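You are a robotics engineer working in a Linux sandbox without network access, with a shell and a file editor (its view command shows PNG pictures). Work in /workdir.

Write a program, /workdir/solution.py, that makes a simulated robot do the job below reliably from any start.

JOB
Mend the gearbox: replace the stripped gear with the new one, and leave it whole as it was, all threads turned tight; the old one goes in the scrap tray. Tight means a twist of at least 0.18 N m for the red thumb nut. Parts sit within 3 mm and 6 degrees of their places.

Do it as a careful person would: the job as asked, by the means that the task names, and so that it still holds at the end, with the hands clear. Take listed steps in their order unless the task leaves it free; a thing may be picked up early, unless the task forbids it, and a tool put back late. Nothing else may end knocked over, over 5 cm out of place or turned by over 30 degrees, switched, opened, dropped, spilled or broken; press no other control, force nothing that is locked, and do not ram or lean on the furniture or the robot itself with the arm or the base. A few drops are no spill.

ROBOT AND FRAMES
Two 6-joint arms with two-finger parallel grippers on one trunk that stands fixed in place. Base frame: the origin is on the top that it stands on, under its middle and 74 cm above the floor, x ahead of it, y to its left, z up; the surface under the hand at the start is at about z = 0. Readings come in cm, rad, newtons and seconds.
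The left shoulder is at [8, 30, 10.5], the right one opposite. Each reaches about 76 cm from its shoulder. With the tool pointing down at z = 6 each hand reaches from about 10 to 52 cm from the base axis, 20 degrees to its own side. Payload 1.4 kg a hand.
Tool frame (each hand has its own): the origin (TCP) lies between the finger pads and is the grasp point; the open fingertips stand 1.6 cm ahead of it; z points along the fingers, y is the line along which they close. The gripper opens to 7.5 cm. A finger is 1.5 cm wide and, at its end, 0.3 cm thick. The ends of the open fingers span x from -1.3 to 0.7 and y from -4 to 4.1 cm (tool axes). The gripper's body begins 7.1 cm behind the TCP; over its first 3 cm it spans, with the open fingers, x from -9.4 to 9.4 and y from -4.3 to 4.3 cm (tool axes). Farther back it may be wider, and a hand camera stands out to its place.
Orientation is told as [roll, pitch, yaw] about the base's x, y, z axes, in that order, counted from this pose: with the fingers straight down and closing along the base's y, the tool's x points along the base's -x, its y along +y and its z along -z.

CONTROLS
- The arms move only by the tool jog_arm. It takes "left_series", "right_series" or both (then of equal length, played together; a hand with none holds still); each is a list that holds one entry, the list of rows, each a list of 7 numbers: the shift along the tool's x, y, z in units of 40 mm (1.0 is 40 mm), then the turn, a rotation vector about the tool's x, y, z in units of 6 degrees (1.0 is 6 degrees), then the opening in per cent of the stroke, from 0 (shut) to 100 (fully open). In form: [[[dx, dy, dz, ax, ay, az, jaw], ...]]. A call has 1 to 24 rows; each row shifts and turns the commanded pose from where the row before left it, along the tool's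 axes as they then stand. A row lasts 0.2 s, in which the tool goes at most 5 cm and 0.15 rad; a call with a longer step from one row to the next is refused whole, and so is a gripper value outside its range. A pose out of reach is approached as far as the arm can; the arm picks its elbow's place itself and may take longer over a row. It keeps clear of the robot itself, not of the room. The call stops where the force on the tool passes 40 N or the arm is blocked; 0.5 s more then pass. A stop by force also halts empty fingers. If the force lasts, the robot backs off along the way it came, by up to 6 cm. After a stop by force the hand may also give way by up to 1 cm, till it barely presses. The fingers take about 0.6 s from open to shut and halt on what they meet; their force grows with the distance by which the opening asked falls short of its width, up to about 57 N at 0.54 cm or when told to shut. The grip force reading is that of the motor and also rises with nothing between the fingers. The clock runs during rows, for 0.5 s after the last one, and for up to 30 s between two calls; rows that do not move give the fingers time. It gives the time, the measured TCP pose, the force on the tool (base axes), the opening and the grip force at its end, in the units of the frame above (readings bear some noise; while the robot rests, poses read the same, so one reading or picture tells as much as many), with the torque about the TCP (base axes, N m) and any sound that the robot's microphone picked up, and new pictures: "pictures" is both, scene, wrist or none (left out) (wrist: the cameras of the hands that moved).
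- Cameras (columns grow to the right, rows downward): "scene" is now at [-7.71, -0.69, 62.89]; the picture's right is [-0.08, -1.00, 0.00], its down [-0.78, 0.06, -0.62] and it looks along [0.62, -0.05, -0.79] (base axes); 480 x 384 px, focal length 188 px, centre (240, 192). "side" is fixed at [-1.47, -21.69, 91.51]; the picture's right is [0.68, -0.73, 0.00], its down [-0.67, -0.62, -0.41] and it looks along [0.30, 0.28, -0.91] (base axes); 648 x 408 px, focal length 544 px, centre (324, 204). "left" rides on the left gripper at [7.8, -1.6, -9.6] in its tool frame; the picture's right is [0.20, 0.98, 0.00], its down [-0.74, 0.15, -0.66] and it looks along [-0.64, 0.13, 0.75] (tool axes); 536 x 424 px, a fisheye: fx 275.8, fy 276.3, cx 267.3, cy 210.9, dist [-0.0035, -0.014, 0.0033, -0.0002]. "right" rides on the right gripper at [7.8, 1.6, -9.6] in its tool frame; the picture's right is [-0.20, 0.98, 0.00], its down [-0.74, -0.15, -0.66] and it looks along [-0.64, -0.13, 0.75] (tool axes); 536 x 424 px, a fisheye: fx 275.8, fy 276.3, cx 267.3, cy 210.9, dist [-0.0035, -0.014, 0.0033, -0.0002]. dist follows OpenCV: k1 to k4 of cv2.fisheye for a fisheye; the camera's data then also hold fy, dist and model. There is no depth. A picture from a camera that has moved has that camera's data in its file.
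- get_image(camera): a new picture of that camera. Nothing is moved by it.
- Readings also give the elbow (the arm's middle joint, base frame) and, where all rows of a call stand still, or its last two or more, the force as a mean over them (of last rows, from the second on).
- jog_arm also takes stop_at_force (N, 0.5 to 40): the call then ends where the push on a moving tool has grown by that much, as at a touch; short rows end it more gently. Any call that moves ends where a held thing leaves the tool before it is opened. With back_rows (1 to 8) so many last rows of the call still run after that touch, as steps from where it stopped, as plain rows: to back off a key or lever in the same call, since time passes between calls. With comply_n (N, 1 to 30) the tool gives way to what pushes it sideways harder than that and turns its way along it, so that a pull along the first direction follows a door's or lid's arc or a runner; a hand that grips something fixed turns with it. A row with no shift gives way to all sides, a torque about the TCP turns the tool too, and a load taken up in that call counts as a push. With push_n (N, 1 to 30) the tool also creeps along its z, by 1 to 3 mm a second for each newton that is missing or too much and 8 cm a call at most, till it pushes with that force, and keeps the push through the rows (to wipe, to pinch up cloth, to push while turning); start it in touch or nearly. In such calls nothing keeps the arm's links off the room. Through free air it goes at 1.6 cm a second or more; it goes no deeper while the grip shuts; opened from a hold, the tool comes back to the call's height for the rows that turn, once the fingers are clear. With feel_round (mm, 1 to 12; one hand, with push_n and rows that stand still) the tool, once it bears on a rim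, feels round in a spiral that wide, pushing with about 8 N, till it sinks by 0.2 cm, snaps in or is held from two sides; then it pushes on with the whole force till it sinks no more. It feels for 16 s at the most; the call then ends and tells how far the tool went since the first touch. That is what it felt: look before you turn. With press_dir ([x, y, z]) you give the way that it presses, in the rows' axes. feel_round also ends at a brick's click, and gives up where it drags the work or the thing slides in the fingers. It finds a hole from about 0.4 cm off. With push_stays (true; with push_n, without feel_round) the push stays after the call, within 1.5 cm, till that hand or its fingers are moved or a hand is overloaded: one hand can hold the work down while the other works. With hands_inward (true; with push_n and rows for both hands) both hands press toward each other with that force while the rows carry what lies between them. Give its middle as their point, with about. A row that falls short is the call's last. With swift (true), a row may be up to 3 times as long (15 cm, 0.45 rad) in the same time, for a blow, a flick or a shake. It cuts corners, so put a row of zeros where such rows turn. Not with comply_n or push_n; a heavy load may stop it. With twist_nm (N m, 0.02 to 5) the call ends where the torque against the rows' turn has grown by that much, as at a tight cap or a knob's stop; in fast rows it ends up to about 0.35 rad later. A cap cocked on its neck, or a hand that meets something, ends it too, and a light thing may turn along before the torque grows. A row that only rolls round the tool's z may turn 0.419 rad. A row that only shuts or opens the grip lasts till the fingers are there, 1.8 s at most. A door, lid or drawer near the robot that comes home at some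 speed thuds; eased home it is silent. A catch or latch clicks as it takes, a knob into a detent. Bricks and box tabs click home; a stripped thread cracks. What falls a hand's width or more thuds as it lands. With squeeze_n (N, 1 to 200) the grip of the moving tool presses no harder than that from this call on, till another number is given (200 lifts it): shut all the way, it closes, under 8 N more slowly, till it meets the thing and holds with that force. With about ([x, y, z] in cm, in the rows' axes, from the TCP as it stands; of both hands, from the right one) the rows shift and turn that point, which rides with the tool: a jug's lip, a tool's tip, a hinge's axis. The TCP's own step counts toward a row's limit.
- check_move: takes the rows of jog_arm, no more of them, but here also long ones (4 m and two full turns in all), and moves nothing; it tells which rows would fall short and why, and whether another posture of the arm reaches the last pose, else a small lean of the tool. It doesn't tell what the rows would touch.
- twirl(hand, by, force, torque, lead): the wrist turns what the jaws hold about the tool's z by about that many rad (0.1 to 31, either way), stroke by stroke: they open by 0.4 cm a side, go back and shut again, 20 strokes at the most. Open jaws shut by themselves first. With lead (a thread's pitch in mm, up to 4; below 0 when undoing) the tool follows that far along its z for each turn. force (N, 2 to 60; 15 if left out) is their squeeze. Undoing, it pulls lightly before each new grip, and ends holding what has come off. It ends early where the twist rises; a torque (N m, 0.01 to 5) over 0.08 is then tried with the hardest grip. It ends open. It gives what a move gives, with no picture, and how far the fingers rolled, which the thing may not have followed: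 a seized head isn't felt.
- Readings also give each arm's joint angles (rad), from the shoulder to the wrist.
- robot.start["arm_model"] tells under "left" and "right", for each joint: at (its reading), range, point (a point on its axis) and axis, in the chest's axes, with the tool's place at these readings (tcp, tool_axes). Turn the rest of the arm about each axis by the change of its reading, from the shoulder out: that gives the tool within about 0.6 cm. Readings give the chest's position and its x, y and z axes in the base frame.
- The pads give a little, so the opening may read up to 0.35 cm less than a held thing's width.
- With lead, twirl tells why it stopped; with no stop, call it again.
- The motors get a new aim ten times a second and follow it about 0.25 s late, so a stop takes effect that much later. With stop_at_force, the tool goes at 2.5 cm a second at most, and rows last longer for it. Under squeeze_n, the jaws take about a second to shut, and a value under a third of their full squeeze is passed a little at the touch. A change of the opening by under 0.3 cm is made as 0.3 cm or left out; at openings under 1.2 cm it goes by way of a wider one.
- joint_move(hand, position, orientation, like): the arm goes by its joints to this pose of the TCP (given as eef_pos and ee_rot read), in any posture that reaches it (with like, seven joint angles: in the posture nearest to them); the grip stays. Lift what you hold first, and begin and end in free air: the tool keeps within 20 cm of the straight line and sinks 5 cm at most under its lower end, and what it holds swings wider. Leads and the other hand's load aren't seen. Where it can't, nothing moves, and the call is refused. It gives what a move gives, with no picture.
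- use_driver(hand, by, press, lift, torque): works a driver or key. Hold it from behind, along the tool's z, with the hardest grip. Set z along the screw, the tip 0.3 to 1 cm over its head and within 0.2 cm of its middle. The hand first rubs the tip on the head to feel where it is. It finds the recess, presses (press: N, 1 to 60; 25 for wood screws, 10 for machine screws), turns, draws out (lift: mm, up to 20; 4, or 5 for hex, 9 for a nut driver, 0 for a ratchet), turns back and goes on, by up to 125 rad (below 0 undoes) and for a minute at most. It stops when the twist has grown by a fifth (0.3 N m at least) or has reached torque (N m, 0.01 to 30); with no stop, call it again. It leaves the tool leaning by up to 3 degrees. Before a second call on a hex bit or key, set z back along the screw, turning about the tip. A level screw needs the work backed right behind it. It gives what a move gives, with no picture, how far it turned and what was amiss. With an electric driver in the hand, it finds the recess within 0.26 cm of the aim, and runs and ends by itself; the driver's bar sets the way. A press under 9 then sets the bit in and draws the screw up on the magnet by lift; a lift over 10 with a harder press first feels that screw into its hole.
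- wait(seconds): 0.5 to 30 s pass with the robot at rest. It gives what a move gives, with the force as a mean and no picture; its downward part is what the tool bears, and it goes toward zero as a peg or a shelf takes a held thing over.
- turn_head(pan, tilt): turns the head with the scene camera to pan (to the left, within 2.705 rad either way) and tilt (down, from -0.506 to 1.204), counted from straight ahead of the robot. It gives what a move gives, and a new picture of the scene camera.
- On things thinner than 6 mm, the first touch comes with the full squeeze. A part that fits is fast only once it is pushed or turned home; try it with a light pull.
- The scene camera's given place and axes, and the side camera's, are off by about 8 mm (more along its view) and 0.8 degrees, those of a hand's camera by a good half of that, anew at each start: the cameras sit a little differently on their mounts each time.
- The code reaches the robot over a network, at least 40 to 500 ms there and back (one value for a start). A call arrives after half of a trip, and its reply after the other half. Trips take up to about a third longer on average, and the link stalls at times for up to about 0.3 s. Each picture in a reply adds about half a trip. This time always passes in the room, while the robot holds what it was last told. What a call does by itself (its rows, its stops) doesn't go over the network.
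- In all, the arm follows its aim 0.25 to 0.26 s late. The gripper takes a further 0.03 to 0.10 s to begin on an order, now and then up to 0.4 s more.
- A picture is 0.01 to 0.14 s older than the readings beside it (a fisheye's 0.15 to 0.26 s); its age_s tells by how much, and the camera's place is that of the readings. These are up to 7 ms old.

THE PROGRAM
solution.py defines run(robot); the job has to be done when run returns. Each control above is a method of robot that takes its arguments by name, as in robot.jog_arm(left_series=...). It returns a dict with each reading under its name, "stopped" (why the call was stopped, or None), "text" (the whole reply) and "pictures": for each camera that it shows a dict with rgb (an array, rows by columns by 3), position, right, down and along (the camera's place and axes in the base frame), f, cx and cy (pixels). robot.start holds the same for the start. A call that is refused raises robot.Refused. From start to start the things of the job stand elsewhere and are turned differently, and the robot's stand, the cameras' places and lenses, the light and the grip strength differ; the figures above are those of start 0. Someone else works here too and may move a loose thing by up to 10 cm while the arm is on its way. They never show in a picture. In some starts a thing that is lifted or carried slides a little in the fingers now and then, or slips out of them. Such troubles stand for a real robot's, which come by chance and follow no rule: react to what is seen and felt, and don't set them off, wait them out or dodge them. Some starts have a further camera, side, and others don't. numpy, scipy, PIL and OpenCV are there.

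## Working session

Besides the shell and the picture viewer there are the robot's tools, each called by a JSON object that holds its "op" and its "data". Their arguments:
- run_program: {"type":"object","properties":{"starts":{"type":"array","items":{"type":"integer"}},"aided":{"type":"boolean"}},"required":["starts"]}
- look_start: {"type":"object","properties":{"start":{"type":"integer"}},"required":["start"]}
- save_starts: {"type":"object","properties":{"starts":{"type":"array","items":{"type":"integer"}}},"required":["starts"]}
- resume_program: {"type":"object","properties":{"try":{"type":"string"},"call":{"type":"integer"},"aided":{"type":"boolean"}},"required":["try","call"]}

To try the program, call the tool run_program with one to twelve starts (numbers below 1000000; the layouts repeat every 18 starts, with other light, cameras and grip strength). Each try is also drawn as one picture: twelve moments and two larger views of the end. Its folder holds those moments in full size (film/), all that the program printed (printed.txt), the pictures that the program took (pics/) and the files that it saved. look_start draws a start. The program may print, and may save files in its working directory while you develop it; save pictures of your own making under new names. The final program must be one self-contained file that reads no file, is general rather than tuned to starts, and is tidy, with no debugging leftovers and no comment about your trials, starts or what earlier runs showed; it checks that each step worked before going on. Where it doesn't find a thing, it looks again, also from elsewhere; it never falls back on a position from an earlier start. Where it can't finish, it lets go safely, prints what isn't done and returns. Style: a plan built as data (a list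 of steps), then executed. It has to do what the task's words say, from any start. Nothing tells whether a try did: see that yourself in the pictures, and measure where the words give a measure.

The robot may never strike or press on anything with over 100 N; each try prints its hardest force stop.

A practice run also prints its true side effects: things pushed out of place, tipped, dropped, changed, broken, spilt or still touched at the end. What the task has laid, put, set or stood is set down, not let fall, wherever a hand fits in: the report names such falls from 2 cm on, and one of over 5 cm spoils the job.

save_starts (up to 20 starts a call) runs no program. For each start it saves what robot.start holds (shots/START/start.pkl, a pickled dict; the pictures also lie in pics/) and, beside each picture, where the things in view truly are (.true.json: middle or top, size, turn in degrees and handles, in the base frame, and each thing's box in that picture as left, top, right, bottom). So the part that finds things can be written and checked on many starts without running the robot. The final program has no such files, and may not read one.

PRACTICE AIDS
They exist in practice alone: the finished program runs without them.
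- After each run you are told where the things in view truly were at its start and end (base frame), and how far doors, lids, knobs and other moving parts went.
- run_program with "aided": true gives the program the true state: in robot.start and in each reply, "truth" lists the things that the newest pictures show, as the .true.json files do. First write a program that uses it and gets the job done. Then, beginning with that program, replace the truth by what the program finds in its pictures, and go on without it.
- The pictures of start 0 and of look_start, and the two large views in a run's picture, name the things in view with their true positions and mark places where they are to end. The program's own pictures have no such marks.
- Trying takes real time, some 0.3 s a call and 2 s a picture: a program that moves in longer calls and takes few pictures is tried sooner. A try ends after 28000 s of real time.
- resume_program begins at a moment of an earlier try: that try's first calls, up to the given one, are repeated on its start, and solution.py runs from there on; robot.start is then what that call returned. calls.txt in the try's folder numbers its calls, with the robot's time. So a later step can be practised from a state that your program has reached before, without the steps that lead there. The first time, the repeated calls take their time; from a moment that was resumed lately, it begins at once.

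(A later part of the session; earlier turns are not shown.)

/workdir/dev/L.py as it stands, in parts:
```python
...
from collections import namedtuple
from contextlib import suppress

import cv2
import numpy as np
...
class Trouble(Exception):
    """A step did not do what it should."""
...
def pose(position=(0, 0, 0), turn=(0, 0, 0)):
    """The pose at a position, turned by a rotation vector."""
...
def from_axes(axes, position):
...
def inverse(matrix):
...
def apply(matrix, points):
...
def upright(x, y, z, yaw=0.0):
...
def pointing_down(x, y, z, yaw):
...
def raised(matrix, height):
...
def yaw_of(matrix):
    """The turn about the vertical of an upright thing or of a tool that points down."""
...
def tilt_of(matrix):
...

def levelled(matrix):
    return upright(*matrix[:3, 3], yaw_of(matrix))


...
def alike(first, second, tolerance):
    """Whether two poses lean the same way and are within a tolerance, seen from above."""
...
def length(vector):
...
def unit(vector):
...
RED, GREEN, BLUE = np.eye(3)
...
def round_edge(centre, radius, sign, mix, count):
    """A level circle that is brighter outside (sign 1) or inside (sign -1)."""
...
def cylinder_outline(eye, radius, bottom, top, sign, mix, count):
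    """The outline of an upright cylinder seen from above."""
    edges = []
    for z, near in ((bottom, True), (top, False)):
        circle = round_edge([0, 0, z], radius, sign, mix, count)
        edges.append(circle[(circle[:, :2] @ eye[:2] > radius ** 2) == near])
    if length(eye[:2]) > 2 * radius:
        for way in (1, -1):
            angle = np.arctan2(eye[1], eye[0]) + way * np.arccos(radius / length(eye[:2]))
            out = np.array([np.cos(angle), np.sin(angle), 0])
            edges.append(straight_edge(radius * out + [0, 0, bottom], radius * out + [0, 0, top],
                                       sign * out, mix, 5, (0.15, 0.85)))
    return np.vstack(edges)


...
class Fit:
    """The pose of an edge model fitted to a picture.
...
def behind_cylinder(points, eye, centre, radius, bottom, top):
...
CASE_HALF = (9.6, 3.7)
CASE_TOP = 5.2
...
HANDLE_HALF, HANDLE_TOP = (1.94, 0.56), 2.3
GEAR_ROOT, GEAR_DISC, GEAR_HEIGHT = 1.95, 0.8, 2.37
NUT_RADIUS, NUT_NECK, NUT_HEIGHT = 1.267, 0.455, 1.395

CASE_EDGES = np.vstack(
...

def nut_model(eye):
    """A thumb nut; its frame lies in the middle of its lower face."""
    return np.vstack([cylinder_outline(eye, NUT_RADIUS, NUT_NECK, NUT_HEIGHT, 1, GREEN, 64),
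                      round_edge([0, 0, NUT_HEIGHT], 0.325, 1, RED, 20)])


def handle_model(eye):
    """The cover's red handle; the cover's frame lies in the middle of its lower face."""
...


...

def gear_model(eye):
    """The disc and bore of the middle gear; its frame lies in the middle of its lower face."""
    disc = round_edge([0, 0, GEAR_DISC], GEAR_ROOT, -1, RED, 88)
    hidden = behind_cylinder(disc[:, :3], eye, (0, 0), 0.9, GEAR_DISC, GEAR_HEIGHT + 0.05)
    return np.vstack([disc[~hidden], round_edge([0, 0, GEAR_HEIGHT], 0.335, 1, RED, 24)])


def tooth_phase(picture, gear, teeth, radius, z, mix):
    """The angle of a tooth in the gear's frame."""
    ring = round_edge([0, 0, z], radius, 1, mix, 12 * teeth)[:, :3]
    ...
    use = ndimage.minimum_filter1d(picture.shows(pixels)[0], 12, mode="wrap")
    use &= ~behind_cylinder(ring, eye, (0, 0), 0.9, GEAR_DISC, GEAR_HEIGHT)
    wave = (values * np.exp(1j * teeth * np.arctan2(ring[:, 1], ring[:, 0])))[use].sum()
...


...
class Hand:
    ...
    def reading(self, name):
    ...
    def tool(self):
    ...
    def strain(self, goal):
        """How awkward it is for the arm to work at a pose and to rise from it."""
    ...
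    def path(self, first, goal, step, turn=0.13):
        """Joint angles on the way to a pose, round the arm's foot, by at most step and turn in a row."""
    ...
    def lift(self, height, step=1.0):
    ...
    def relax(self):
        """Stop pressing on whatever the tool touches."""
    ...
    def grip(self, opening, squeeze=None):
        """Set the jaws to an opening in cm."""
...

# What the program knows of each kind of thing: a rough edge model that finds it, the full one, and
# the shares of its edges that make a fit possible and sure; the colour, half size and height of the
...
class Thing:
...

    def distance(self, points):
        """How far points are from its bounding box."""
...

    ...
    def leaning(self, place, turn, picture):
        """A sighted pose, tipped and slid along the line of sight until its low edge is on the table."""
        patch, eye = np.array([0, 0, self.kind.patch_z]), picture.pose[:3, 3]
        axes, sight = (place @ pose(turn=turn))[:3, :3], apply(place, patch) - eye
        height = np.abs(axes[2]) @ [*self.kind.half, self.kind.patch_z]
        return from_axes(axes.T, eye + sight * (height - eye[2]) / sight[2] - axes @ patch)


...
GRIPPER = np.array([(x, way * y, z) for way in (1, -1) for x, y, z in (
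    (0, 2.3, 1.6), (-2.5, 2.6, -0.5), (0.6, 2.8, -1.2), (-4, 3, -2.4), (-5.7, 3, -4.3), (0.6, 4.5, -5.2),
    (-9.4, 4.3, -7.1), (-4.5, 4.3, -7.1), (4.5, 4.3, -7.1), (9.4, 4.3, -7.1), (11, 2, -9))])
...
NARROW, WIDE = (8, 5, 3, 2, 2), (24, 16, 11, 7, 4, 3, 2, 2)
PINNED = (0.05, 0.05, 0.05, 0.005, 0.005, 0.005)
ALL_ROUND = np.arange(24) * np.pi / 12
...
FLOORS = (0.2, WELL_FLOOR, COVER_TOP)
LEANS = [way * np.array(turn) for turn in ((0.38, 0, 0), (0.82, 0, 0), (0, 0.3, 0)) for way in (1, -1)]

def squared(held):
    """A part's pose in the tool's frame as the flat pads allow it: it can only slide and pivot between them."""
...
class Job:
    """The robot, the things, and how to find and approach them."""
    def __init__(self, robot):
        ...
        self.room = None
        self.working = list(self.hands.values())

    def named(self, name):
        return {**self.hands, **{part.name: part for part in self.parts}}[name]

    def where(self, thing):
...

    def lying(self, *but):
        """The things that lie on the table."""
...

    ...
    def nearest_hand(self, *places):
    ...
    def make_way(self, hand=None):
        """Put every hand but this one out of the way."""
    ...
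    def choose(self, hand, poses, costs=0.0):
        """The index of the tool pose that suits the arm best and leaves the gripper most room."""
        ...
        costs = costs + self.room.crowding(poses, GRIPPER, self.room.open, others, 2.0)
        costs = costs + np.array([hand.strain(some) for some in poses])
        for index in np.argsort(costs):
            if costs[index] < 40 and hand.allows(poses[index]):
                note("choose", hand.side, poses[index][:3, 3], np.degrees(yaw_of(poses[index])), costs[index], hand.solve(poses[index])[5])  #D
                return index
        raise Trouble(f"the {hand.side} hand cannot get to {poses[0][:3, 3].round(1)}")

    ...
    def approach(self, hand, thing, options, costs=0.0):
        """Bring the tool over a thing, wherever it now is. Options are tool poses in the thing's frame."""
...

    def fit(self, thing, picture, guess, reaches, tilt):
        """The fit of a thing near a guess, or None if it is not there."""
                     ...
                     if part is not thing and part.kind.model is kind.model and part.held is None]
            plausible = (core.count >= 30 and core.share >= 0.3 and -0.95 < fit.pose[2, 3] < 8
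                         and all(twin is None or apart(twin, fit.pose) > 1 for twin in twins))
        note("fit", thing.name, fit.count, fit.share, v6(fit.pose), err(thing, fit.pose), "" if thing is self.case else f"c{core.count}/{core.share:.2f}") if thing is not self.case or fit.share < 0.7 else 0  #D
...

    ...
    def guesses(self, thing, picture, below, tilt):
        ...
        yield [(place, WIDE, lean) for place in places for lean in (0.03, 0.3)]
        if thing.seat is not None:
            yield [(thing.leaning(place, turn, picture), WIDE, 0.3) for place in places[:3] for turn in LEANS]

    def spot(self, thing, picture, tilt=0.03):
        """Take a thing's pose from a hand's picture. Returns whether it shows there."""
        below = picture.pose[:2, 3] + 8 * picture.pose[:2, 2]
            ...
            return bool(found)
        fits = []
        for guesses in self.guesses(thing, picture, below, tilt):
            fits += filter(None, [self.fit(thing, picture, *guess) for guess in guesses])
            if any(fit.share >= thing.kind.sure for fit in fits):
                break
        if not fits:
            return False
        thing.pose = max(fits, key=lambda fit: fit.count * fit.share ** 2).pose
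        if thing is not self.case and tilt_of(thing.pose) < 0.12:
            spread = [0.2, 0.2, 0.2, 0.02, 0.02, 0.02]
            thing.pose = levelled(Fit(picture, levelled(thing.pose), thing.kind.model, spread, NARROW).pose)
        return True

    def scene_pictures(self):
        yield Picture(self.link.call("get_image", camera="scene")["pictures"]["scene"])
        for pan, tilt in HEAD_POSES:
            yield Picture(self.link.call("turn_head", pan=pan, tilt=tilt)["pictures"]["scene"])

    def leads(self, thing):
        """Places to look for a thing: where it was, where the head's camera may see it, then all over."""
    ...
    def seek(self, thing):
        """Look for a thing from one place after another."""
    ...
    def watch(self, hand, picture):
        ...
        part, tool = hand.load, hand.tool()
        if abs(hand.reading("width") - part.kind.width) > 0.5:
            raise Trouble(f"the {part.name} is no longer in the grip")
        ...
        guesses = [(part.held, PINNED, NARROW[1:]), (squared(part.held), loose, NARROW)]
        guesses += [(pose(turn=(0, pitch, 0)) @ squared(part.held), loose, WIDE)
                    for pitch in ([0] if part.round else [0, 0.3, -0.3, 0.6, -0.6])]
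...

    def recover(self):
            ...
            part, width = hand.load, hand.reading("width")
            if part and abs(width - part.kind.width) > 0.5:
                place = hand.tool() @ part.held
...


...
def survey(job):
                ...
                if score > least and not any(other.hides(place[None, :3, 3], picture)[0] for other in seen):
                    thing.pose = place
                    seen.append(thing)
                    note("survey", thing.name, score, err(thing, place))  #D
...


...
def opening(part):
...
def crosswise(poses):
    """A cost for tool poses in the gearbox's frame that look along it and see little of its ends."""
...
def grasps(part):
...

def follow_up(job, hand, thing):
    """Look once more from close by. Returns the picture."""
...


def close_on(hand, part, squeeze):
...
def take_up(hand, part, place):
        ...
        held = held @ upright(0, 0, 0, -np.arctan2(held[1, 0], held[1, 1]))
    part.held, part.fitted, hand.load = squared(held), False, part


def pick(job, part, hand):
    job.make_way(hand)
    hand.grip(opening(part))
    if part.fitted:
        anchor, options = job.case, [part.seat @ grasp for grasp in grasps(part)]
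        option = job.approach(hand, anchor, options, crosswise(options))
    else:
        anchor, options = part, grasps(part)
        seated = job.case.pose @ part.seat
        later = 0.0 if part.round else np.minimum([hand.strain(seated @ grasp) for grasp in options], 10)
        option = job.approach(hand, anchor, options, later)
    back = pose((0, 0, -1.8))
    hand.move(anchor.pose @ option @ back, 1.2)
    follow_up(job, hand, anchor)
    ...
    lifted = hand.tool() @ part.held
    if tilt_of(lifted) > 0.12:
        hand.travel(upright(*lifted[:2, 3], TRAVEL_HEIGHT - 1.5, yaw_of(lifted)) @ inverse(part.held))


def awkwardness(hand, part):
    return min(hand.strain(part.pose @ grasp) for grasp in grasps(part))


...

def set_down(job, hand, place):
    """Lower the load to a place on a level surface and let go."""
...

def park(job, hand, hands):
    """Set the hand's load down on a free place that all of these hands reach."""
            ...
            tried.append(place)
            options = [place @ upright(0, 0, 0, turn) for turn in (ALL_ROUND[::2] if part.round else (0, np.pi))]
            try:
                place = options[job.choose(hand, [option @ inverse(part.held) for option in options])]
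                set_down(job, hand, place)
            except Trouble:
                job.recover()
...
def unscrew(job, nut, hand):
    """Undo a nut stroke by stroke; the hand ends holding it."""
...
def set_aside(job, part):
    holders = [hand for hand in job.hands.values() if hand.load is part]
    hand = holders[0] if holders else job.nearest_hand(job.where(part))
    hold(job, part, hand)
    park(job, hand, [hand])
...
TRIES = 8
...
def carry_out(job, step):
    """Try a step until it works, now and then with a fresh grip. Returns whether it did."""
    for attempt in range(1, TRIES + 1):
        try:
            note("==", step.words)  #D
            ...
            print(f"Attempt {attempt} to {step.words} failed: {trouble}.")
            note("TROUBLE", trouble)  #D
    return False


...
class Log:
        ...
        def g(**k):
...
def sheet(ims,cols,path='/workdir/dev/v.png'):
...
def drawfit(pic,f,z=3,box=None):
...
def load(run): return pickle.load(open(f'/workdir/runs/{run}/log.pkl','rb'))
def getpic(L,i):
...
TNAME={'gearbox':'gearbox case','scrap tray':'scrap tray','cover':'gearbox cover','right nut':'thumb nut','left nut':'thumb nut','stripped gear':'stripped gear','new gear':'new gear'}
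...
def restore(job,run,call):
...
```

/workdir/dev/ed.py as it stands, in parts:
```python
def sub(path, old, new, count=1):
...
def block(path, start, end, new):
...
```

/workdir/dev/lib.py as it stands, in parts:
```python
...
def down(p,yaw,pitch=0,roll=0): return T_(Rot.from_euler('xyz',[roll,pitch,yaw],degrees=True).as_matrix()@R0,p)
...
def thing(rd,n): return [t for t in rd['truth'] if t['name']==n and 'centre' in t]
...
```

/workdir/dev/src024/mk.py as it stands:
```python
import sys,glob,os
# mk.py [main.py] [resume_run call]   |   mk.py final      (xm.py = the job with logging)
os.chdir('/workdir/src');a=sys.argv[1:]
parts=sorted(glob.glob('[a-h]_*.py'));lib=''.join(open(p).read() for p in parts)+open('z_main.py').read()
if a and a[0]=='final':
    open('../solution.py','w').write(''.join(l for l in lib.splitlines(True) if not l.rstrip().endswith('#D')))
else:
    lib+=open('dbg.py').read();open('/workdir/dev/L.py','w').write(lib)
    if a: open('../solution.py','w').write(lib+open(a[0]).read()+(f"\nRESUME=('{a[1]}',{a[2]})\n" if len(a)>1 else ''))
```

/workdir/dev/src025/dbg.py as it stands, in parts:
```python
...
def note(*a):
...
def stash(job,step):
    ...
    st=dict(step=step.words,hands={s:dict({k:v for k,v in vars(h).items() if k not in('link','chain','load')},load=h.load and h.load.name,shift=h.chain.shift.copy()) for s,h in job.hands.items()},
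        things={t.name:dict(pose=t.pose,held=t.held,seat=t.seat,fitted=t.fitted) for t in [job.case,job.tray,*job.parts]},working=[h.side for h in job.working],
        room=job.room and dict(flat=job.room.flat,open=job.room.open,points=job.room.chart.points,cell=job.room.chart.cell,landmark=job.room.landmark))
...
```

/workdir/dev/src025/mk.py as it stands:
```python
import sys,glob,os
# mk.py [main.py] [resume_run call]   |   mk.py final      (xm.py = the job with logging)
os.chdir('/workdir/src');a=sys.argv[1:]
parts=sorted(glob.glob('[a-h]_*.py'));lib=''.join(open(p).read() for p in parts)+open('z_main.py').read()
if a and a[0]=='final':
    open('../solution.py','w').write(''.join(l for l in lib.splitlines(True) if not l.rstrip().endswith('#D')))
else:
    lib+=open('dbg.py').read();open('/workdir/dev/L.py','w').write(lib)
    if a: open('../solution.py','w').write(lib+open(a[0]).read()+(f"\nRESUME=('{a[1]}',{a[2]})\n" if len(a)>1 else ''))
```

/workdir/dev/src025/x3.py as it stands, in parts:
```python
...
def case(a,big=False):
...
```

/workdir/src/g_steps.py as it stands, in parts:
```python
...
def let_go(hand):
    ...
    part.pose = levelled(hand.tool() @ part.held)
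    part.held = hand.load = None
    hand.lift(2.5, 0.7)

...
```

```bash
cd /workdir
python3 - <<'E'
import sys; sys.path.insert(0,'dev')
from ed import *
A,B,C,D,E_,F,G,Z=['src/'+n+'.py' for n in 'a_geo b_cam c_things d_hand e_find f_job g_steps z_main'.split()]
sub(A,'from contextlib import suppress\n','from contextlib import suppress\nfrom dataclasses import dataclass, replace\n')
sub(A,'''def levelled(matrix):
    return upright(*matrix[:3, 3], yaw_of(matrix))
''','''def tipped(angle):
    return pose(turn=(0, angle, 0))


def levelled(matrix):
    """The nearest pose that is upright or upside down."""
    return upright(*matrix[:3, 3], yaw_of(matrix)) @ tipped(np.pi if matrix[2, 2] < 0 else 0)
''')
sub(B,'''    """The outline of an upright cylinder seen from above."""
    edges = []
    for z, near in ((bottom, True), (top, False)):
        circle = round_edge([0, 0, z], radius, sign, mix, count)
        edges.append(circle[(circle[:, :2] @ eye[:2] > radius ** 2) == near])
''','''    """The outline of a cylinder round the z axis."""
    edges = []
    for z, facing in ((bottom, eye[2] < bottom), (top, eye[2] > top)):
        circle = round_edge([0, 0, z], radius, sign, mix, count)
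        edges.append(circle[(circle[:, :2] @ eye[:2] > radius ** 2) != facing])
''')
sub(C,'GEAR_ROOT, GEAR_DISC, GEAR_HEIGHT = 1.95, 0.8, 2.37\nNUT_RADIUS, NUT_NECK, NUT_HEIGHT = 1.267, 0.455, 1.395\n',
'GEAR_RADIUS, GEAR_ROOT, HUB_RADIUS, GEAR_DISC, GEAR_HEIGHT = 2.4, 1.95, 0.8, 0.8, 2.37\nNUT_RADIUS, NECK_RADIUS, NUT_NECK, NUT_HEIGHT = 1.267, 0.65, 0.455, 1.395\n')
block(C,'def nut_model(eye):','def handle_model','''def bore_edge(eye, height, radius, count):
    """The near mouth of a bore, unless it is seen edge on."""
    z = height if eye[2] > height / 2 else 0
    return round_edge([0, 0, z], radius, 1, RED, count if abs(eye[2] - z) > 0.3 * length(eye) else 0)


def nut_model(eye):
    """A thumb nut, a disc on a short neck; its frame lies in the middle of its lower face."""
    sizes = (NUT_RADIUS, NUT_NECK, NUT_HEIGHT), (NECK_RADIUS, 0, NUT_NECK)
    edges = [bore_edge(eye, NUT_HEIGHT, 0.325, 20)]
    for own, (radius, bottom, top), count in zip(sizes, sizes[::-1], (64, 32)):
        outline = cylinder_outline(eye, *own, 1, GREEN, count)
        edges.append(outline[~behind_cylinder(2 * outline[:, :3] - eye, eye, (0, 0), radius, bottom - 0.03, top + 0.03)])
    return np.vstack(edges)


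''')
block(C,'def gear_model(eye):','def tooth_phase','''def gear_model(eye):
    """The disc and bore of the middle gear; its frame lies in the middle of its lower face."""
    disc = round_edge([0, 0, GEAR_DISC if eye[2] > 0 else 0], GEAR_ROOT, -1, RED, 88)
    hidden = behind_cylinder(disc[:, :3], eye, (0, 0), HUB_RADIUS + 0.1, GEAR_DISC, GEAR_HEIGHT + 0.05)
    return np.vstack([disc[~hidden], bore_edge(eye, GEAR_HEIGHT, 0.335, 24)])


''')
sub(C,'use &= ~behind_cylinder(ring, eye, (0, 0), 0.9, GEAR_DISC, GEAR_HEIGHT)','use &= ~behind_cylinder(ring, eye, (0, 0), HUB_RADIUS + 0.1, GEAR_DISC, GEAR_HEIGHT)')
block(E_,'# What the program knows of each kind','    def distance(self, points):','''@dataclass
class Kind:
    """What the program knows of a kind of thing."""

    half: tuple  # half its footprint
    top: float
    colour: object  # rates the colour of the patch that gives it away
    patch: object  # half the size of that patch; a radius if the thing is round
    patch_z: float
    model: object = None  # its edges
    rough: object = None  # those that are clear enough to find it by
    possible: float = 0.57  # the share of them that a fit has to meet
    sure: float = 0.74  # the share at which the search ends
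    grip_z: float = 0.0  # how high above its lower face the TCP goes
    width: float = 0.0  # how wide it is there
    rim_z: float = 0.0  # the middle of a round part's disc
    profile: tuple = ()  # radius and height of the edges that a round part may rest on
    rests: tuple = (0,)  # the tilts at which it stays


CASE = Kind((10.8, 5.6), 7.5, grey_or_red, (9.4, 3.5), CASE_TOP, possible=0.42, sure=0.55)
TRAY = Kind((6.5, 5.5), 3.2, redness, (6.3, 5.3), 2.5)
COVER = Kind(CASE_HALF, HANDLE_TOP, redness, (2.1, 0.7), 1.5, cover_model, handle_model, possible=0.5, sure=0.7,
             grip_z=2.45, width=1.15)
NUT = Kind((1.3, 1.3), NUT_HEIGHT, redness, 1.3, 1.0, nut_model, nut_model, grip_z=2.1, width=2.5, rim_z=0.925,
           profile=((NECK_RADIUS, 0), (NUT_RADIUS, NUT_NECK), (NUT_RADIUS, NUT_HEIGHT)), rests=(0, np.pi / 2, np.pi))
NEW_GEAR = Kind((2.4, 2.4), GEAR_HEIGHT, whiteness, 2.0, 1.0, gear_model, gear_model, grip_z=2.7, width=1.6, rim_z=0.4,
                profile=((GEAR_RADIUS, 0), (GEAR_RADIUS, GEAR_DISC), (HUB_RADIUS, GEAR_HEIGHT)), rests=(0, 2.37, np.pi))
OLD_GEAR = replace(NEW_GEAR, possible=0.48, sure=0.65, colour=yellowness)
LEAN = 0.65  # how far the tool can lean with its fingertips on the table


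class Thing:
    """Something on the table. A part of the gearbox has a seat: its pose in the gearbox's frame."""

    def __init__(self, name, kind, seat=None, fitted=False):
        self.name, self.kind, self.seat, self.fitted = name, kind, seat, fitted
        self.round = np.ndim(kind.patch) == 0
        self.pose = None  # where it was last seen
        self.known = False  # whether it may be expected to lie there still
        self.held = None  # its pose in the tool's frame while a hand has it
        self.width = kind.width  # where the fingers take it

    @property
    def tumbled(self):
        """Whether it is a round part that was last seen on its side or upside down."""
        return self.round and not self.fitted and tilt_of(self.pose) > LEAN

    def lowest(self, place):
        """The height of its lowest point at a pose."""
        if not self.round:
            return place[2, 3] - np.abs(place[2, :2]) @ self.kind.half
        return place[2, 3] + min(z * place[2, 2] - radius * length(place[2, :2]) for radius, z in self.kind.profile)

    def turned_over(self, place):
        """The pose that has a round part's disc in the same place, the other way up."""
        return place @ pose((0, 0, 2 * self.kind.rim_z)) @ tipped(np.pi)

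''')
sub(E_,'''        axes, sight = (place @ pose(turn=turn))[:3, :3], apply(place, patch) - eye
        height = np.abs(axes[2]) @ [*self.kind.half, self.kind.patch_z]
        return from_axes(axes.T, eye + sight * (height - eye[2]) / sight[2] - axes @ patch)
''','''        sight, leant = apply(place, patch) - eye, place @ pose(patch) @ turn @ pose(-patch)
        return pose(-sight * self.lowest(leant) / sight[2]) @ leant
''')
sub(F,'''LEANS = [way * np.array(turn) for turn in ((0.38, 0, 0), (0.82, 0, 0), (0, 0.3, 0)) for way in (1, -1)]''',
'''LEANS = [pose(turn=way * np.array(turn)) for turn in ((0.38, 0, 0), (0.82, 0, 0), (0, 0.3, 0)) for way in (1, -1)]''')
sub(F,'''        self.working = list(self.hands.values())

''','''        self.working = list(self.hands.values())
        self.chosen, self.shunned = None, []  # tool poses: the last one picked, and those that ended in trouble

''')
sub(F,'''    def lying(self, *but):''','''    def holder(self, part):
        return next((hand for hand in self.hands.values() if hand.load is part), None)

    def lying(self, *but):''')
sub(F,'''        costs = costs + np.array([hand.strain(some) for some in poses])
''','''        for index, some in enumerate(poses):
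            costs[index] += hand.strain(some) + 40 * max(0, -apply(some, GRIPPER)[:, 2].min())
            costs[index] += 4 * sum(alike(some, other, 1.5) and some[:3, 1] @ other[:3, 1] > 0.85 for other in self.shunned)
''')
sub(F,'''                return index
        raise Trouble(f"the {hand.side} hand cannot get''','''                self.chosen = poses[index]
                return index
        raise Trouble(f"the {hand.side} hand cannot get''')
sub(F,'''            plausible = (core.count >= 30 and core.share >= 0.3 and -0.95 < fit.pose[2, 3] < 8
''','''            plausible = (core.count >= 30 and core.share >= 0.3 and self.supports(thing, fit.pose, picture)
''')
sub(F,'''    def fit(self, thing, picture, guess''','''    def supports(self, part, place, picture):
        """Whether a part that a picture shows at a pose would rest on the table or on another thing."""
        slack = 0.5 + 0.03 * length(place[:3, 3] - picture.pose[:3, 3])
        near = any(other.distance(place[:3, 3]) < 3 for other in self.lying(part, self.tray))
        return place[2, 3] > -slack and part.lowest(place) < (8 if near or not part.round else 0.5 + slack)

    def fit(self, thing, picture, guess''')
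sub(F,'''        if thing.seat is not None:
            yield [(thing.leaning(place, turn, picture), WIDE, 0.3) for place in places[:3] for turn in LEANS]
''','''        if thing.seat is not None:
            turns = LEANS + [upright(0, 0, 0, turn) @ tipped(rest)
                             for rest in thing.kind.rests[1:] for turn in ALL_ROUND[::3 if rest < np.pi else 24]]
            yield [(thing.leaning(place, turn, picture), WIDE, 0.3) for place in places[:3] for turn in turns]
''')
block(F,'        fits = []\n        for guesses in self.guesses','    def scene_pictures','''        fits = []
        for guesses in self.guesses(thing, picture, below, tilt):
            if thing.round:
                guesses += [(thing.turned_over(guess), *rest) for guess, *rest in guesses]
            fits += filter(None, [self.fit(thing, picture, *guess) for guess in guesses])
            if any(fit.share >= thing.kind.sure for fit in fits):
                break
        if not fits:
            return False
        found = max(fits, key=lambda fit: fit.count * fit.share ** 2).pose
        if thing is not self.case and length(found[:2, 2]) < 0.12:
            spread = [0.2, 0.2, 0.2, 0.02, 0.02, 0.02]
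            found = levelled(Fit(picture, levelled(found), thing.kind.model, spread, NARROW).pose)
        elif thing.round and tilt_of(found) > LEAN:
            found = upright(*found[:3, 3], np.arctan2(found[1, 2], found[0, 2])) @ tipped(tilt_of(found))
        thing.pose, thing.known = found, True
        return True

''')
sub(F,'if abs(hand.reading("width") - part.kind.width) > 0.5:','if abs(hand.reading("width") - part.width) > 0.5:')
sub(F,'if part and abs(width - part.kind.width) > 0.5:','if part and abs(width - part.width) > 0.5:')
sub(F,'''                part.held = hand.load = None
            if hand.load is None and hand.jaw == 0''','''                part.held, part.known, hand.load = None, False, None
            if hand.load is None and hand.jaw == 0''')
sub(F,'(pose(turn=(0, pitch, 0)) @ squared(part.held)','(tipped(pitch) @ squared(part.held)')
E
grep -n "kind.width\|opening(\|close_on\|\.pose is None" src/[fg]_*.py; sed -n 58,205p src/g_steps.py | grep -n "#D"
```

```text
src/f_job.py:200:            thing.pose = lead if thing.pose is None else thing.pose
src/g_steps.py:61:def opening(part):
src/g_steps.py:62:    return part.kind.width + 1.5
src/g_steps.py:82:def close_on(hand, part, squeeze):
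src/g_steps.py:84:    if abs(width - part.kind.width) > 0.35:
src/g_steps.py:98:    hand.grip(opening(part))
src/g_steps.py:117:    close_on(hand, part, 200)
src/g_steps.py:135:        if part.pose is None:
src/g_steps.py:150:    hand.grip(opening(part))
src/g_steps.py:244:    hand.grip(opening(nut))
src/g_steps.py:276:        close_on(hand, nut, 200)
src/g_steps.py:323:        close_on(hand, nut, 200)
src/g_steps.py:429:    if job.tray.pose is None:
src/g_steps.py:451:    if gear.pose is None:
106:    note("set down", part.name, height, hand.reading("force"))  #D
130:    note("places", part.name, len(places), np.sort(costs)[:1])  #D
```

```bash
cd /workdir && python3 - <<'E'
import sys; sys.path.insert(0,'dev')
from ed import *
A,B,C,D,E_,F,G,Z=['src/'+n+'.py' for n in 'a_geo b_cam c_things d_hand e_find f_job g_steps z_main'.split()]
sub(G,'''                    thing.pose = place
''','''                    thing.pose, thing.known = place, True
''')
sub(G,'''    return part.kind.width + 1.5
''','''    return part.width + 1.5
''')
sub(G,'''def follow_up(job, hand, thing):''','''def rim_grasps(part):
    """Tool poses that take a tumbled part by its rim, leaning towards its top, and a cost for those that lean less."""
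    middle, axis = apply(part.pose, [0, 0, part.kind.rim_z]), part.pose[:3, 2]
    middle[2] = max(middle[2], part.lowest(part.pose) + 0.85)
    bearings = ALL_ROUND[::2] if axis[2] < -0.95 else [yaw_of(part.pose)]
    ways = [(bearing, lean, turn) for bearing in bearings for lean in (LEAN, LEAN / 2, 0) for turn in (0, np.pi)]
    tools = [upright(*middle, bearing) @ tipped(lean) @ pointing_down(0, 0, 1, turn) for bearing, lean, turn in ways]
    return inverse(part.pose) @ tools, np.array([20 * (LEAN - lean) for _, lean, _ in ways])


def follow_up(job, hand, thing):''')
sub(G,'''def close_on(hand, part, squeeze):
    width = hand.grip(0, squeeze)
    if abs(width - part.kind.width) > 0.35:
        raise Trouble(f"the fingers closed to {width:.1f} cm on the {part.name}")
''','''def close_on(hand, part):
    width = hand.grip(0, 200)
    if abs(width - part.width) > max(0.35, 0.14 * part.width):
        raise Trouble(f"the fingers closed to {width:.1f} cm on the {part.name}")
    return width
''')
sub(G,'close_on(hand, nut, 200)','close_on(hand, nut)',2)
sub(G,'''    job.make_way(hand)
    hand.grip(opening(part))
    if part.fitted:
        anchor, options = job.case, [part.seat @ grasp for grasp in grasps(part)]
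        option = job.approach(hand, anchor, options, crosswise(options))
    else:
        anchor, options = part, grasps(part)
        seated = job.case.pose @ part.seat
        later = 0.0 if part.round else np.minimum([hand.strain(seated @ grasp) for grasp in options], 10)
        option = job.approach(hand, anchor, options, later)
    back = pose((0, 0, -1.8))
''','''    anchor, options, costs, part.width = part, grasps(part), 0.0, part.kind.width
    if part.fitted:
        anchor, options = job.case, part.seat @ options
        costs = crosswise(options)
    elif part.tumbled:
        options, costs = rim_grasps(part)
        part.width = 2 * max(part.kind.profile)[0] - 0.1
    elif not part.round:
        costs = np.minimum([hand.strain(job.case.pose @ part.seat @ grasp) for grasp in options], 10)
    job.make_way(hand)
    hand.grip(opening(part))
    option, back = job.approach(hand, anchor, options, costs), pose((0, 0, -1.8))
''')
sub(G,'''    close_on(hand, part, 200)
    take_up''','''    part.width = close_on(hand, part)
    take_up''')
sub(G,'''    if tilt_of(lifted) > 0.12:''','''    if tilt_of(lifted) > 0.12 and not part.tumbled:''')
sub(G,'''    part.held, part.fitted, hand.load = squared(held), False, part
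''','''    part.pose, part.held, part.fitted, hand.load = place, squared(held), False, part
''')
block(G,'def awkwardness(hand, part):','def set_down','''def picker(job, part, hand):
    """This hand, unless the other one gets at a part much better."""
    if part.fitted:
        return hand
    place = upright(*part.pose[:3, 3]) if part.tumbled else part.pose
    return min(job.hands.values(), key=lambda some: min(some.strain(place @ grasp) for grasp in grasps(part))
               + 8 * (some is not hand))


def hold(job, part, hand):
    """See to it that the hand holds the part the right way up.

    The other hand passes on what this one cannot reach, and a tumbled part is turned back a bit at a time.
    """
    for _ in range(12):
        holder = job.holder(part)
        if holder is hand and not part.tumbled:
            return
        if holder:
            park(job, holder, [holder] if part.tumbled else {hand, holder})
        elif part.fitted and part.kind is NUT:
            unscrew(job, part, hand)
        else:
            if not part.fitted and not part.known:
                job.seek(part)
            try:
                pick(job, part, picker(job, part, hand))
            finally:
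                part.known = False
    raise Trouble(f"the {part.name} does not get the right way up")


def let_go(hand):
    part = hand.load
    hand.relax()
    hand.grip(opening(part))
    part.known = not part.tumbled
    part.pose = levelled(hand.tool() @ part.held)
    part.held = hand.load = None
    hand.lift(2.5, 0.7)


''')
sub(G,'''def park(job, hand, hands):''','''def righted(part):
    """The pose in which to leave a held part on the table's middle: as near upright as the tool can lean."""
    if not part.tumbled:
        return pose()
    least = np.arccos(np.clip(-part.held[2, 2], -1, 1)) - LEAN
    tilt = max(least, min(part.kind.rests, key=lambda rest: abs(rest - least)))
    turn = min((tipped(tilt), tipped(-tilt)), key=lambda some: (some @ inverse(part.held))[2, 2])
    return raised(turn, -part.lowest(turn))


def park(job, hand, hands):''')
sub(G,'''            options = [place @ upright(0, 0, 0, turn) for turn in (ALL_ROUND[::2] if part.round else (0, np.pi))]
            try:
                place = options[job.choose(hand, [option @ inverse(part.held) for option in options])]
                set_down(job, hand, place)
''','''            turns = ALL_ROUND[::2] if part.round else (0, np.pi)
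            options = np.array([place @ upright(0, 0, 0, turn) @ righted(part) for turn in turns])
            # The tool can lean both ways only if it closes in line with the arm.
            costs = -8 * part.tumbled * (options[:, :2, 1] @ unit(place[:2, 3] - hand.chain.foot)) ** 2
            try:
                set_down(job, hand, options[job.choose(hand, options @ inverse(part.held), costs)])
''')
sub(G,'''    holders = [hand for hand in job.hands.values() if hand.load is part]
    hand = holders[0] if holders else job.nearest_hand(job.where(part))
''','''    hand = job.holder(part) or job.nearest_hand(job.where(part))
''')
sub(Z,'''    for attempt in range(1, TRIES + 1):
''','''    job.shunned = []
    for attempt in range(1, TRIES + 1):
''')
sub(Z,'''            note("TROUBLE", trouble)  #D
''','''            note("TROUBLE", trouble)  #D
            job.shunned.append(job.chosen)
''')
sub(F,'self.chosen, self.shunned = None, []','self.chosen, self.shunned = pose(), []')
sub('src/dbg.py',"seat=t.seat,fitted=t.fitted)","seat=t.seat,fitted=t.fitted,known=t.known,width=t.width)")
E
python3 src/mk.py; cd dev; python3 t29.py | awk '!/^fit/ || $5>0.45'; grep -ln "set.pkl" t*.py; cat t23.py 2>/dev/null | head -30
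```

```text
[34.60587389 -0.9314504  -0.09958162] [33.2 21.2  0.2]
fit left nut 77 0.80 [24.73 2.09 -0.96 -0.37 -1.16 -87.60]  c76/0.80
fit left nut 76 0.80 [24.77 1.98 -1.04 -0.88 -2.70 -87.04]  c76/0.80
fit left nut 94 1.00 [24.71 2.18 0.97 -124.62 -129.81 0.18]  c94/1.00
fit left nut 94 1.00 [24.71 2.17 0.96 123.71 130.65 -0.62]  c94/1.00
True [ 24.7   2.2   1.  124.7 129.8  -0. ] [24.70610051  2.1763107  -1.13141659]
t24.py
from L import *
ims=[]
for run,i,guesses in (('021_start9',413,[[34.43,-6.64,0,-0.36,-0.54,-105.48],[34.83,-6.56,0.53,29.17,3.46,-101.98]]),('021_start10',452,[[28.25,-4.29,4.35,-2.70,-0.74,-107.03],[28.08,-4.66,5.33,-2.64,-5.13,-107.79]]),('020_start9',438,[])):
    p=getpic(load(run),i)
    for g in guesses:
        G=from_vector(np.r_[g[:3],np.radians(g[3:])])
        f=Fit(p,G,cover_model,[.3,.3,.3,.1,.1,.05],(11,7,4,3,2,2));print(run,f.count,round(f.share,2),v6(f.pose).round(1))
        ims.append(drawfit(p,f,2,(60,0,476,300)))
sheet(ims,2)
```

```bash
cd /workdir/dev && for n in nut "new gear" stripped; do for m in near stale; do timeout 280 python3 t24.py "$n" $m 1 2>&1 | cut -c1-260; done; done
```

```text
nut near 71 missed 0 wrong 0 cpu [0.1 1.6] z err [-0.7 -0.5 -0.3 -0.2 -0.1]
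low 69 count [82. 90. 94.] share [ 78.   92.   97.7 100. ]
tilted 2 count [76.  76.1 76.5] share [74.  75.3 77.4 80.8]
core of true [53. 65. 73.] [54. 66. 75.] false []
nut stale 71 missed 0 wrong 2 cpu [0.1 1.6] z err [-0.7 -0.5 -0.3 -0.2 -0.1]
   019_start14 373 True [-0.2 -0.2  0.2] tilt 170/0 z 1.1 94/1.00
   020_start9 509 True [-0.5 -0.1 -0.3] tilt 180/0 z 1.1 79/0.77
low 67 count [83.  90.6 94. ] share [ 82.   93.2  96.  100. ]
tilted 2 count [72.  72.5 74.5] share [68.  70.  72.9 77.8]
core of true [53.  64.9 74. ] [58.  65.8 77. ] false [(0.84, 55.0, 0.48, 21.36), (0.89, 52.0, 0.52, 21.63), (0.77, 65.0, 0.61, 22.04), (0.77, 65.0, 0.68, 22.06), (0.57, 46.0, 0.55, 18.74), (0.6, 46.0, 0.55, 18.74), (0.58, 51.0, 0.55, 17.9), (0.58, 37.0, 0.58, 
new gear near 62 missed 0 wrong 4 cpu [0.1 4. ] z err [-1.1 -0.5 -0.3 -0.1  1.8]
   019_start12 298 True [ 7.6 19.5  3.3] tilt 154/0 z 1.6 69/0.89
   019_start12 311 True [ 1.6  0.4 -1.9] tilt 180/0 z 1.6 87/0.77
   019_start14 289 True [ 1.5 16.8  2.3] tilt 42/0 z 1.6 57/0.71
   020_start9 377 True [-0.4  0.3 -1.3] tilt 138/11 z 2.0 82/0.67
low 39 count [31. 76. 99.] share [73.2 81.1 84.5 91.1]
high 15 count [81.  83.4 90. ] share [79.6 85.4 86.5 88.6]
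tilted 4 count [76.  80.2 94.5] share [78.4 79.1 80.2 82.9]
core of true [30. 62. 69.] [55.  57.1 65. ] false [(0.93, 55.0, 0.93, 21.89), (0.89, 69.0, 0.89, 21.19), (0.61, 56.0, 0.61, 15.74), (0.57, 41.0, 0.45, 16.05), (0.71, 44.0, 0.45, 16.98), (0.64, 52.0, 0.65, 16.31), (0.66, 45.0, 0.64, 13.06), (0.71, 55.0, 0.7, 14
new gear stale 62 missed 0 wrong 3 cpu [0.3 3.9] z err [-0.6 -0.4 -0.3 -0.1  1.5]
   019_start12 298 True [ 7.8 19.6  3.2] tilt 154/0 z 1.6 69/0.89
   019_start14 289 True [-0.3 16.7  1.9] tilt 138/0 z 1.6 59/0.63
   020_start9 377 True [-0.4  0.3 -1.2] tilt 138/11 z 2.0 81/0.68
low 40 count [ 34.   77.9 100. ] share [78.  80.3 85.1 90.1]
high 15 count [84.  85.8 91. ] share [78.3 87.4 89.1 91.5]
tilted 4 count [77.  81.2 95.5] share [83.3 84.2 85.5 87.3]
core of true [32.  57.2 73. ] [60. 60. 72.] false [(0.89, 60.0, 0.91, 22.42), (0.89, 69.0, 0.86, 21.35), (0.95, 75.0, 0.81, 17.95), (0.63, 62.0, 0.63, 16.81), (0.69, 62.0, 0.69, 17.38), (0.63, 59.0, 0.65, 17.29)]
stripped near 26 missed 0 wrong 0 cpu [0.1 0.9] z err [-0.6 -0.4 -0.3 -0.2 -0.1]
low 7 count [ 62.   67.4 103. ] share [68.2 68.3 74.2 86.7]
high 19 count [77.  81.4 88. ] share [66.7 69.4 70.8 76.9]
core of true [62.  63.8 77.3] [52.  57.8 63. ] false []
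stripped stale 26 missed 0 wrong 0 cpu [0.1 0.9] z err [-0.6 -0.4 -0.3 -0.2 -0.1]
low 7 count [ 61.   65.8 101. ] share [67.6 67.9 74.1 85. ]
high 19 count [76. 81. 88.] share [65.  66.7 70.  75. ]
core of true [59.  62.6 77. ] [57.  57.1 62.6] false [(0.5, 0.0, 0.0, 21.41), (0.5, 53.0, 0.46, 11.96)]
```

```bash
cd /workdir/dev && cat > t30.py <<'E'
# show Job.spot on given logged pictures: t30.py NAME mode run:i ...
from L import *
import L,sys
FITS=[]
name,mode=sys.argv[1:3]
SET=[x for x in pickle.load(open('set.pkl','rb')) if x['what']=='fit' and name in x['name']]
class R: start=pickle.load(open('/workdir/shots/0/start.pkl','rb'))
ims=[]
for arg in sys.argv[3:]:
    run,i=arg.split(':');k=[j for j,x in enumerate(SET) if x['run']==run and x['i']==int(i)][0]
    x=SET[k];job=Job(R);restore(job,x['run'],x['state']);p=getpic([(0,0,x['o'])],0);th=job.named(x['name']);rng=np.random.default_rng(k)
    T=[t for t in p.truth if TNAME[th.name] in t['name'] and 'centre' in t];C=[t for t in p.truth if 'gearbox case' in t['name'] and 'centre' in t]
    m=re.search(r'\[([^\]]*)\] e',x['line'][6:]);g=np.array(m.group(1).split(),float);t=min(T,key=lambda t:length(g[:2]-t['centre'][:2]))
    for q in job.parts: q.held=None
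    th.fitted=False;off=job.case.pose[:2,3]-C[0]['centre'][:2] if C else np.zeros(2);z=t['centre'][2]-th.kind.top/2;yaw=np.radians(t['yaw'])
    if mode=='stale': th.pose=upright(*(off+t['centre'][:2]+rng.normal(0,1.5,2)),0,yaw+rng.normal(0,.15))
    else: th.pose=upright(*(off+t['centre'][:2]+rng.normal(0,.3,2)),z+rng.normal(0,.2),yaw+rng.normal(0,.02))
    print(arg,x['step'],x['line'][:70],'true',t['centre'],t['tilt'],'off',off.round(1))
    L.note=lambda *a:print('   ',a[2],round(a[3],2),a[4][:3].round(1),'tilt',round(np.degrees(tilt_of(pose(turn=np.radians(a[4][3:]))))),a[6]) if a[0]=='fit' and a[3]>.55 and a[2]>30 else None
    job.spot(th,p);f=Fit(p,th.pose,th.kind.model,PINNED,(2,));ims+=[cv2.resize(p.rgb,(400,316)),cv2.resize(drawfit(p,f,4),(316,316))]
sheet(ims,4,'/workdir/dev/'+name[:3]+'.png')
E
python3 t30.py nut stale 019_start14:373 020_start9:509 | uniq | head -30; python3 t30.py "new gear" near 019_start12:298 019_start12:311 019_start14:289 020_start9:377 | uniq | head -70; python3 -c "
import cv2,numpy as np;cv2.imwrite('v.png',np.vstack([cv2.imread('nut.png'),cv2.imread('new.png')]))"
```

```text
019_start14:373 screw the right nut on tight [373] fit right nut 88 0.93 [33.26 -25.13 -0.09 -0.95 0.39 29.59] e[-1 true [34.3, -24.7, 1.1] 0 off [-1.  -0.2]
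    89 0.9 [ 33.3 -25.1  -0.1] tilt 2 c88/0.88
    88 0.88 [ 33.2 -25.2  -0.1] tilt 4 c88/0.88
    82 0.8 [ 33.2 -25.2   1.8] tilt 177 c82/0.80
    94 1.0 [ 33.  -25.2   2. ] tilt 170 c94/1.00
020_start9:509 screw the right nut on tight [509] fit right nut 94 1.00 [25.60 -27.12 -0.32 -1.33 -0.56 -29.77] e[ true [25.6, -27.0, 1.1] 0 off [0.5 0.1]
    79 0.77 [ 25.6 -27.1   1.5] tilt 178 c79/0.77
019_start12:298 fit the new gear [298] fit new gear 0 0.00 [23.81 -23.70 0.12 0.00 0.00 -89.97] e[0.01  true [23.8, -29.2, 1.6] 0 off [-1.5 -0.9]
    67 0.86 [ 23.9 -29.3   0.5] tilt 1 c67/0.86
    67 0.86 [ 23.9 -29.3   0.5] tilt 1 c64/0.80
    55 0.93 [ 30.1 -10.5   5.3] tilt 26 c55/0.93
    69 0.89 [ 30.4 -10.4   6. ] tilt 154 c69/0.89
019_start12:311 fit the new gear [311] fit new gear 110 0.96 [23.89 -29.64 0.09 -0.21 0.07 -91.82] e[0. true [23.8, -29.2, 1.6] 0 off [-1.5 -0.9]
    87 0.77 [ 23.9 -29.7   0.8] tilt 179 c87/0.77
019_start14:289 fit the new gear [289] fit new gear 1 0.00 [24.16 -28.07 0.20 0.00 0.00 -90.03] e[-4.14 true [28.3, -35.7, 1.6] 0 off [-1.   0.5]
    57 0.61 [ 27.5 -19.6   4.7] tilt 138 c56/0.61
    46 0.57 [ 26.5 -19.8   6.9] tilt 134 c41/0.45
    57 0.71 [ 28.1 -18.5   3. ] tilt 42 c44/0.45
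020_start9:377 fit the new gear [377] fit new gear 18 0.15 [26.94 -19.32 0.73 -0.22 0.56 -21.86] e[0.6 true [26.3, -22.2, 2.0] 11 off [0.4 0.1]
    68 0.58 [ 26.5 -22.2   0.3] tilt 6 c67/0.55
    67 0.6 [ 26.5 -21.8   1.2] tilt 12 c65/0.58
    67 0.58 [ 26.2 -21.6   2.7] tilt 166 c67/0.58
    62 0.58 [ 26.5 -21.8   1.2] tilt 12 c62/0.57
    71 0.68 [ 26.4 -21.8   1.1] tilt 11 c69/0.65
    71 0.68 [ 26.4 -21.8   1.1] tilt 11 c72/0.70
    70 0.67 [ 26.4 -21.8   1.2] tilt 11 c69/0.65
    64 0.62 [ 26.4 -21.8   1.2] tilt 11 c62/0.58
    65 0.56 [ 26.1 -21.4   2.8] tilt 115 c63/0.54
    82 0.67 [ 25.7 -22.3   1.6] tilt 138 c81/0.65
    48 0.59 [35.9 -6.9  1.4] tilt 111 c48/0.59
    62 0.56 [ 26.  -21.5   2. ] tilt 49 c61/0.57
    67 0.62 [ 26.5 -21.8   1.2] tilt 12 c67/0.62
    59 0.67 [35.1 -6.8  1.2] tilt 135 c59/0.67
    55 0.6 [34.8 -7.   1.7] tilt 134 c54/0.60
```

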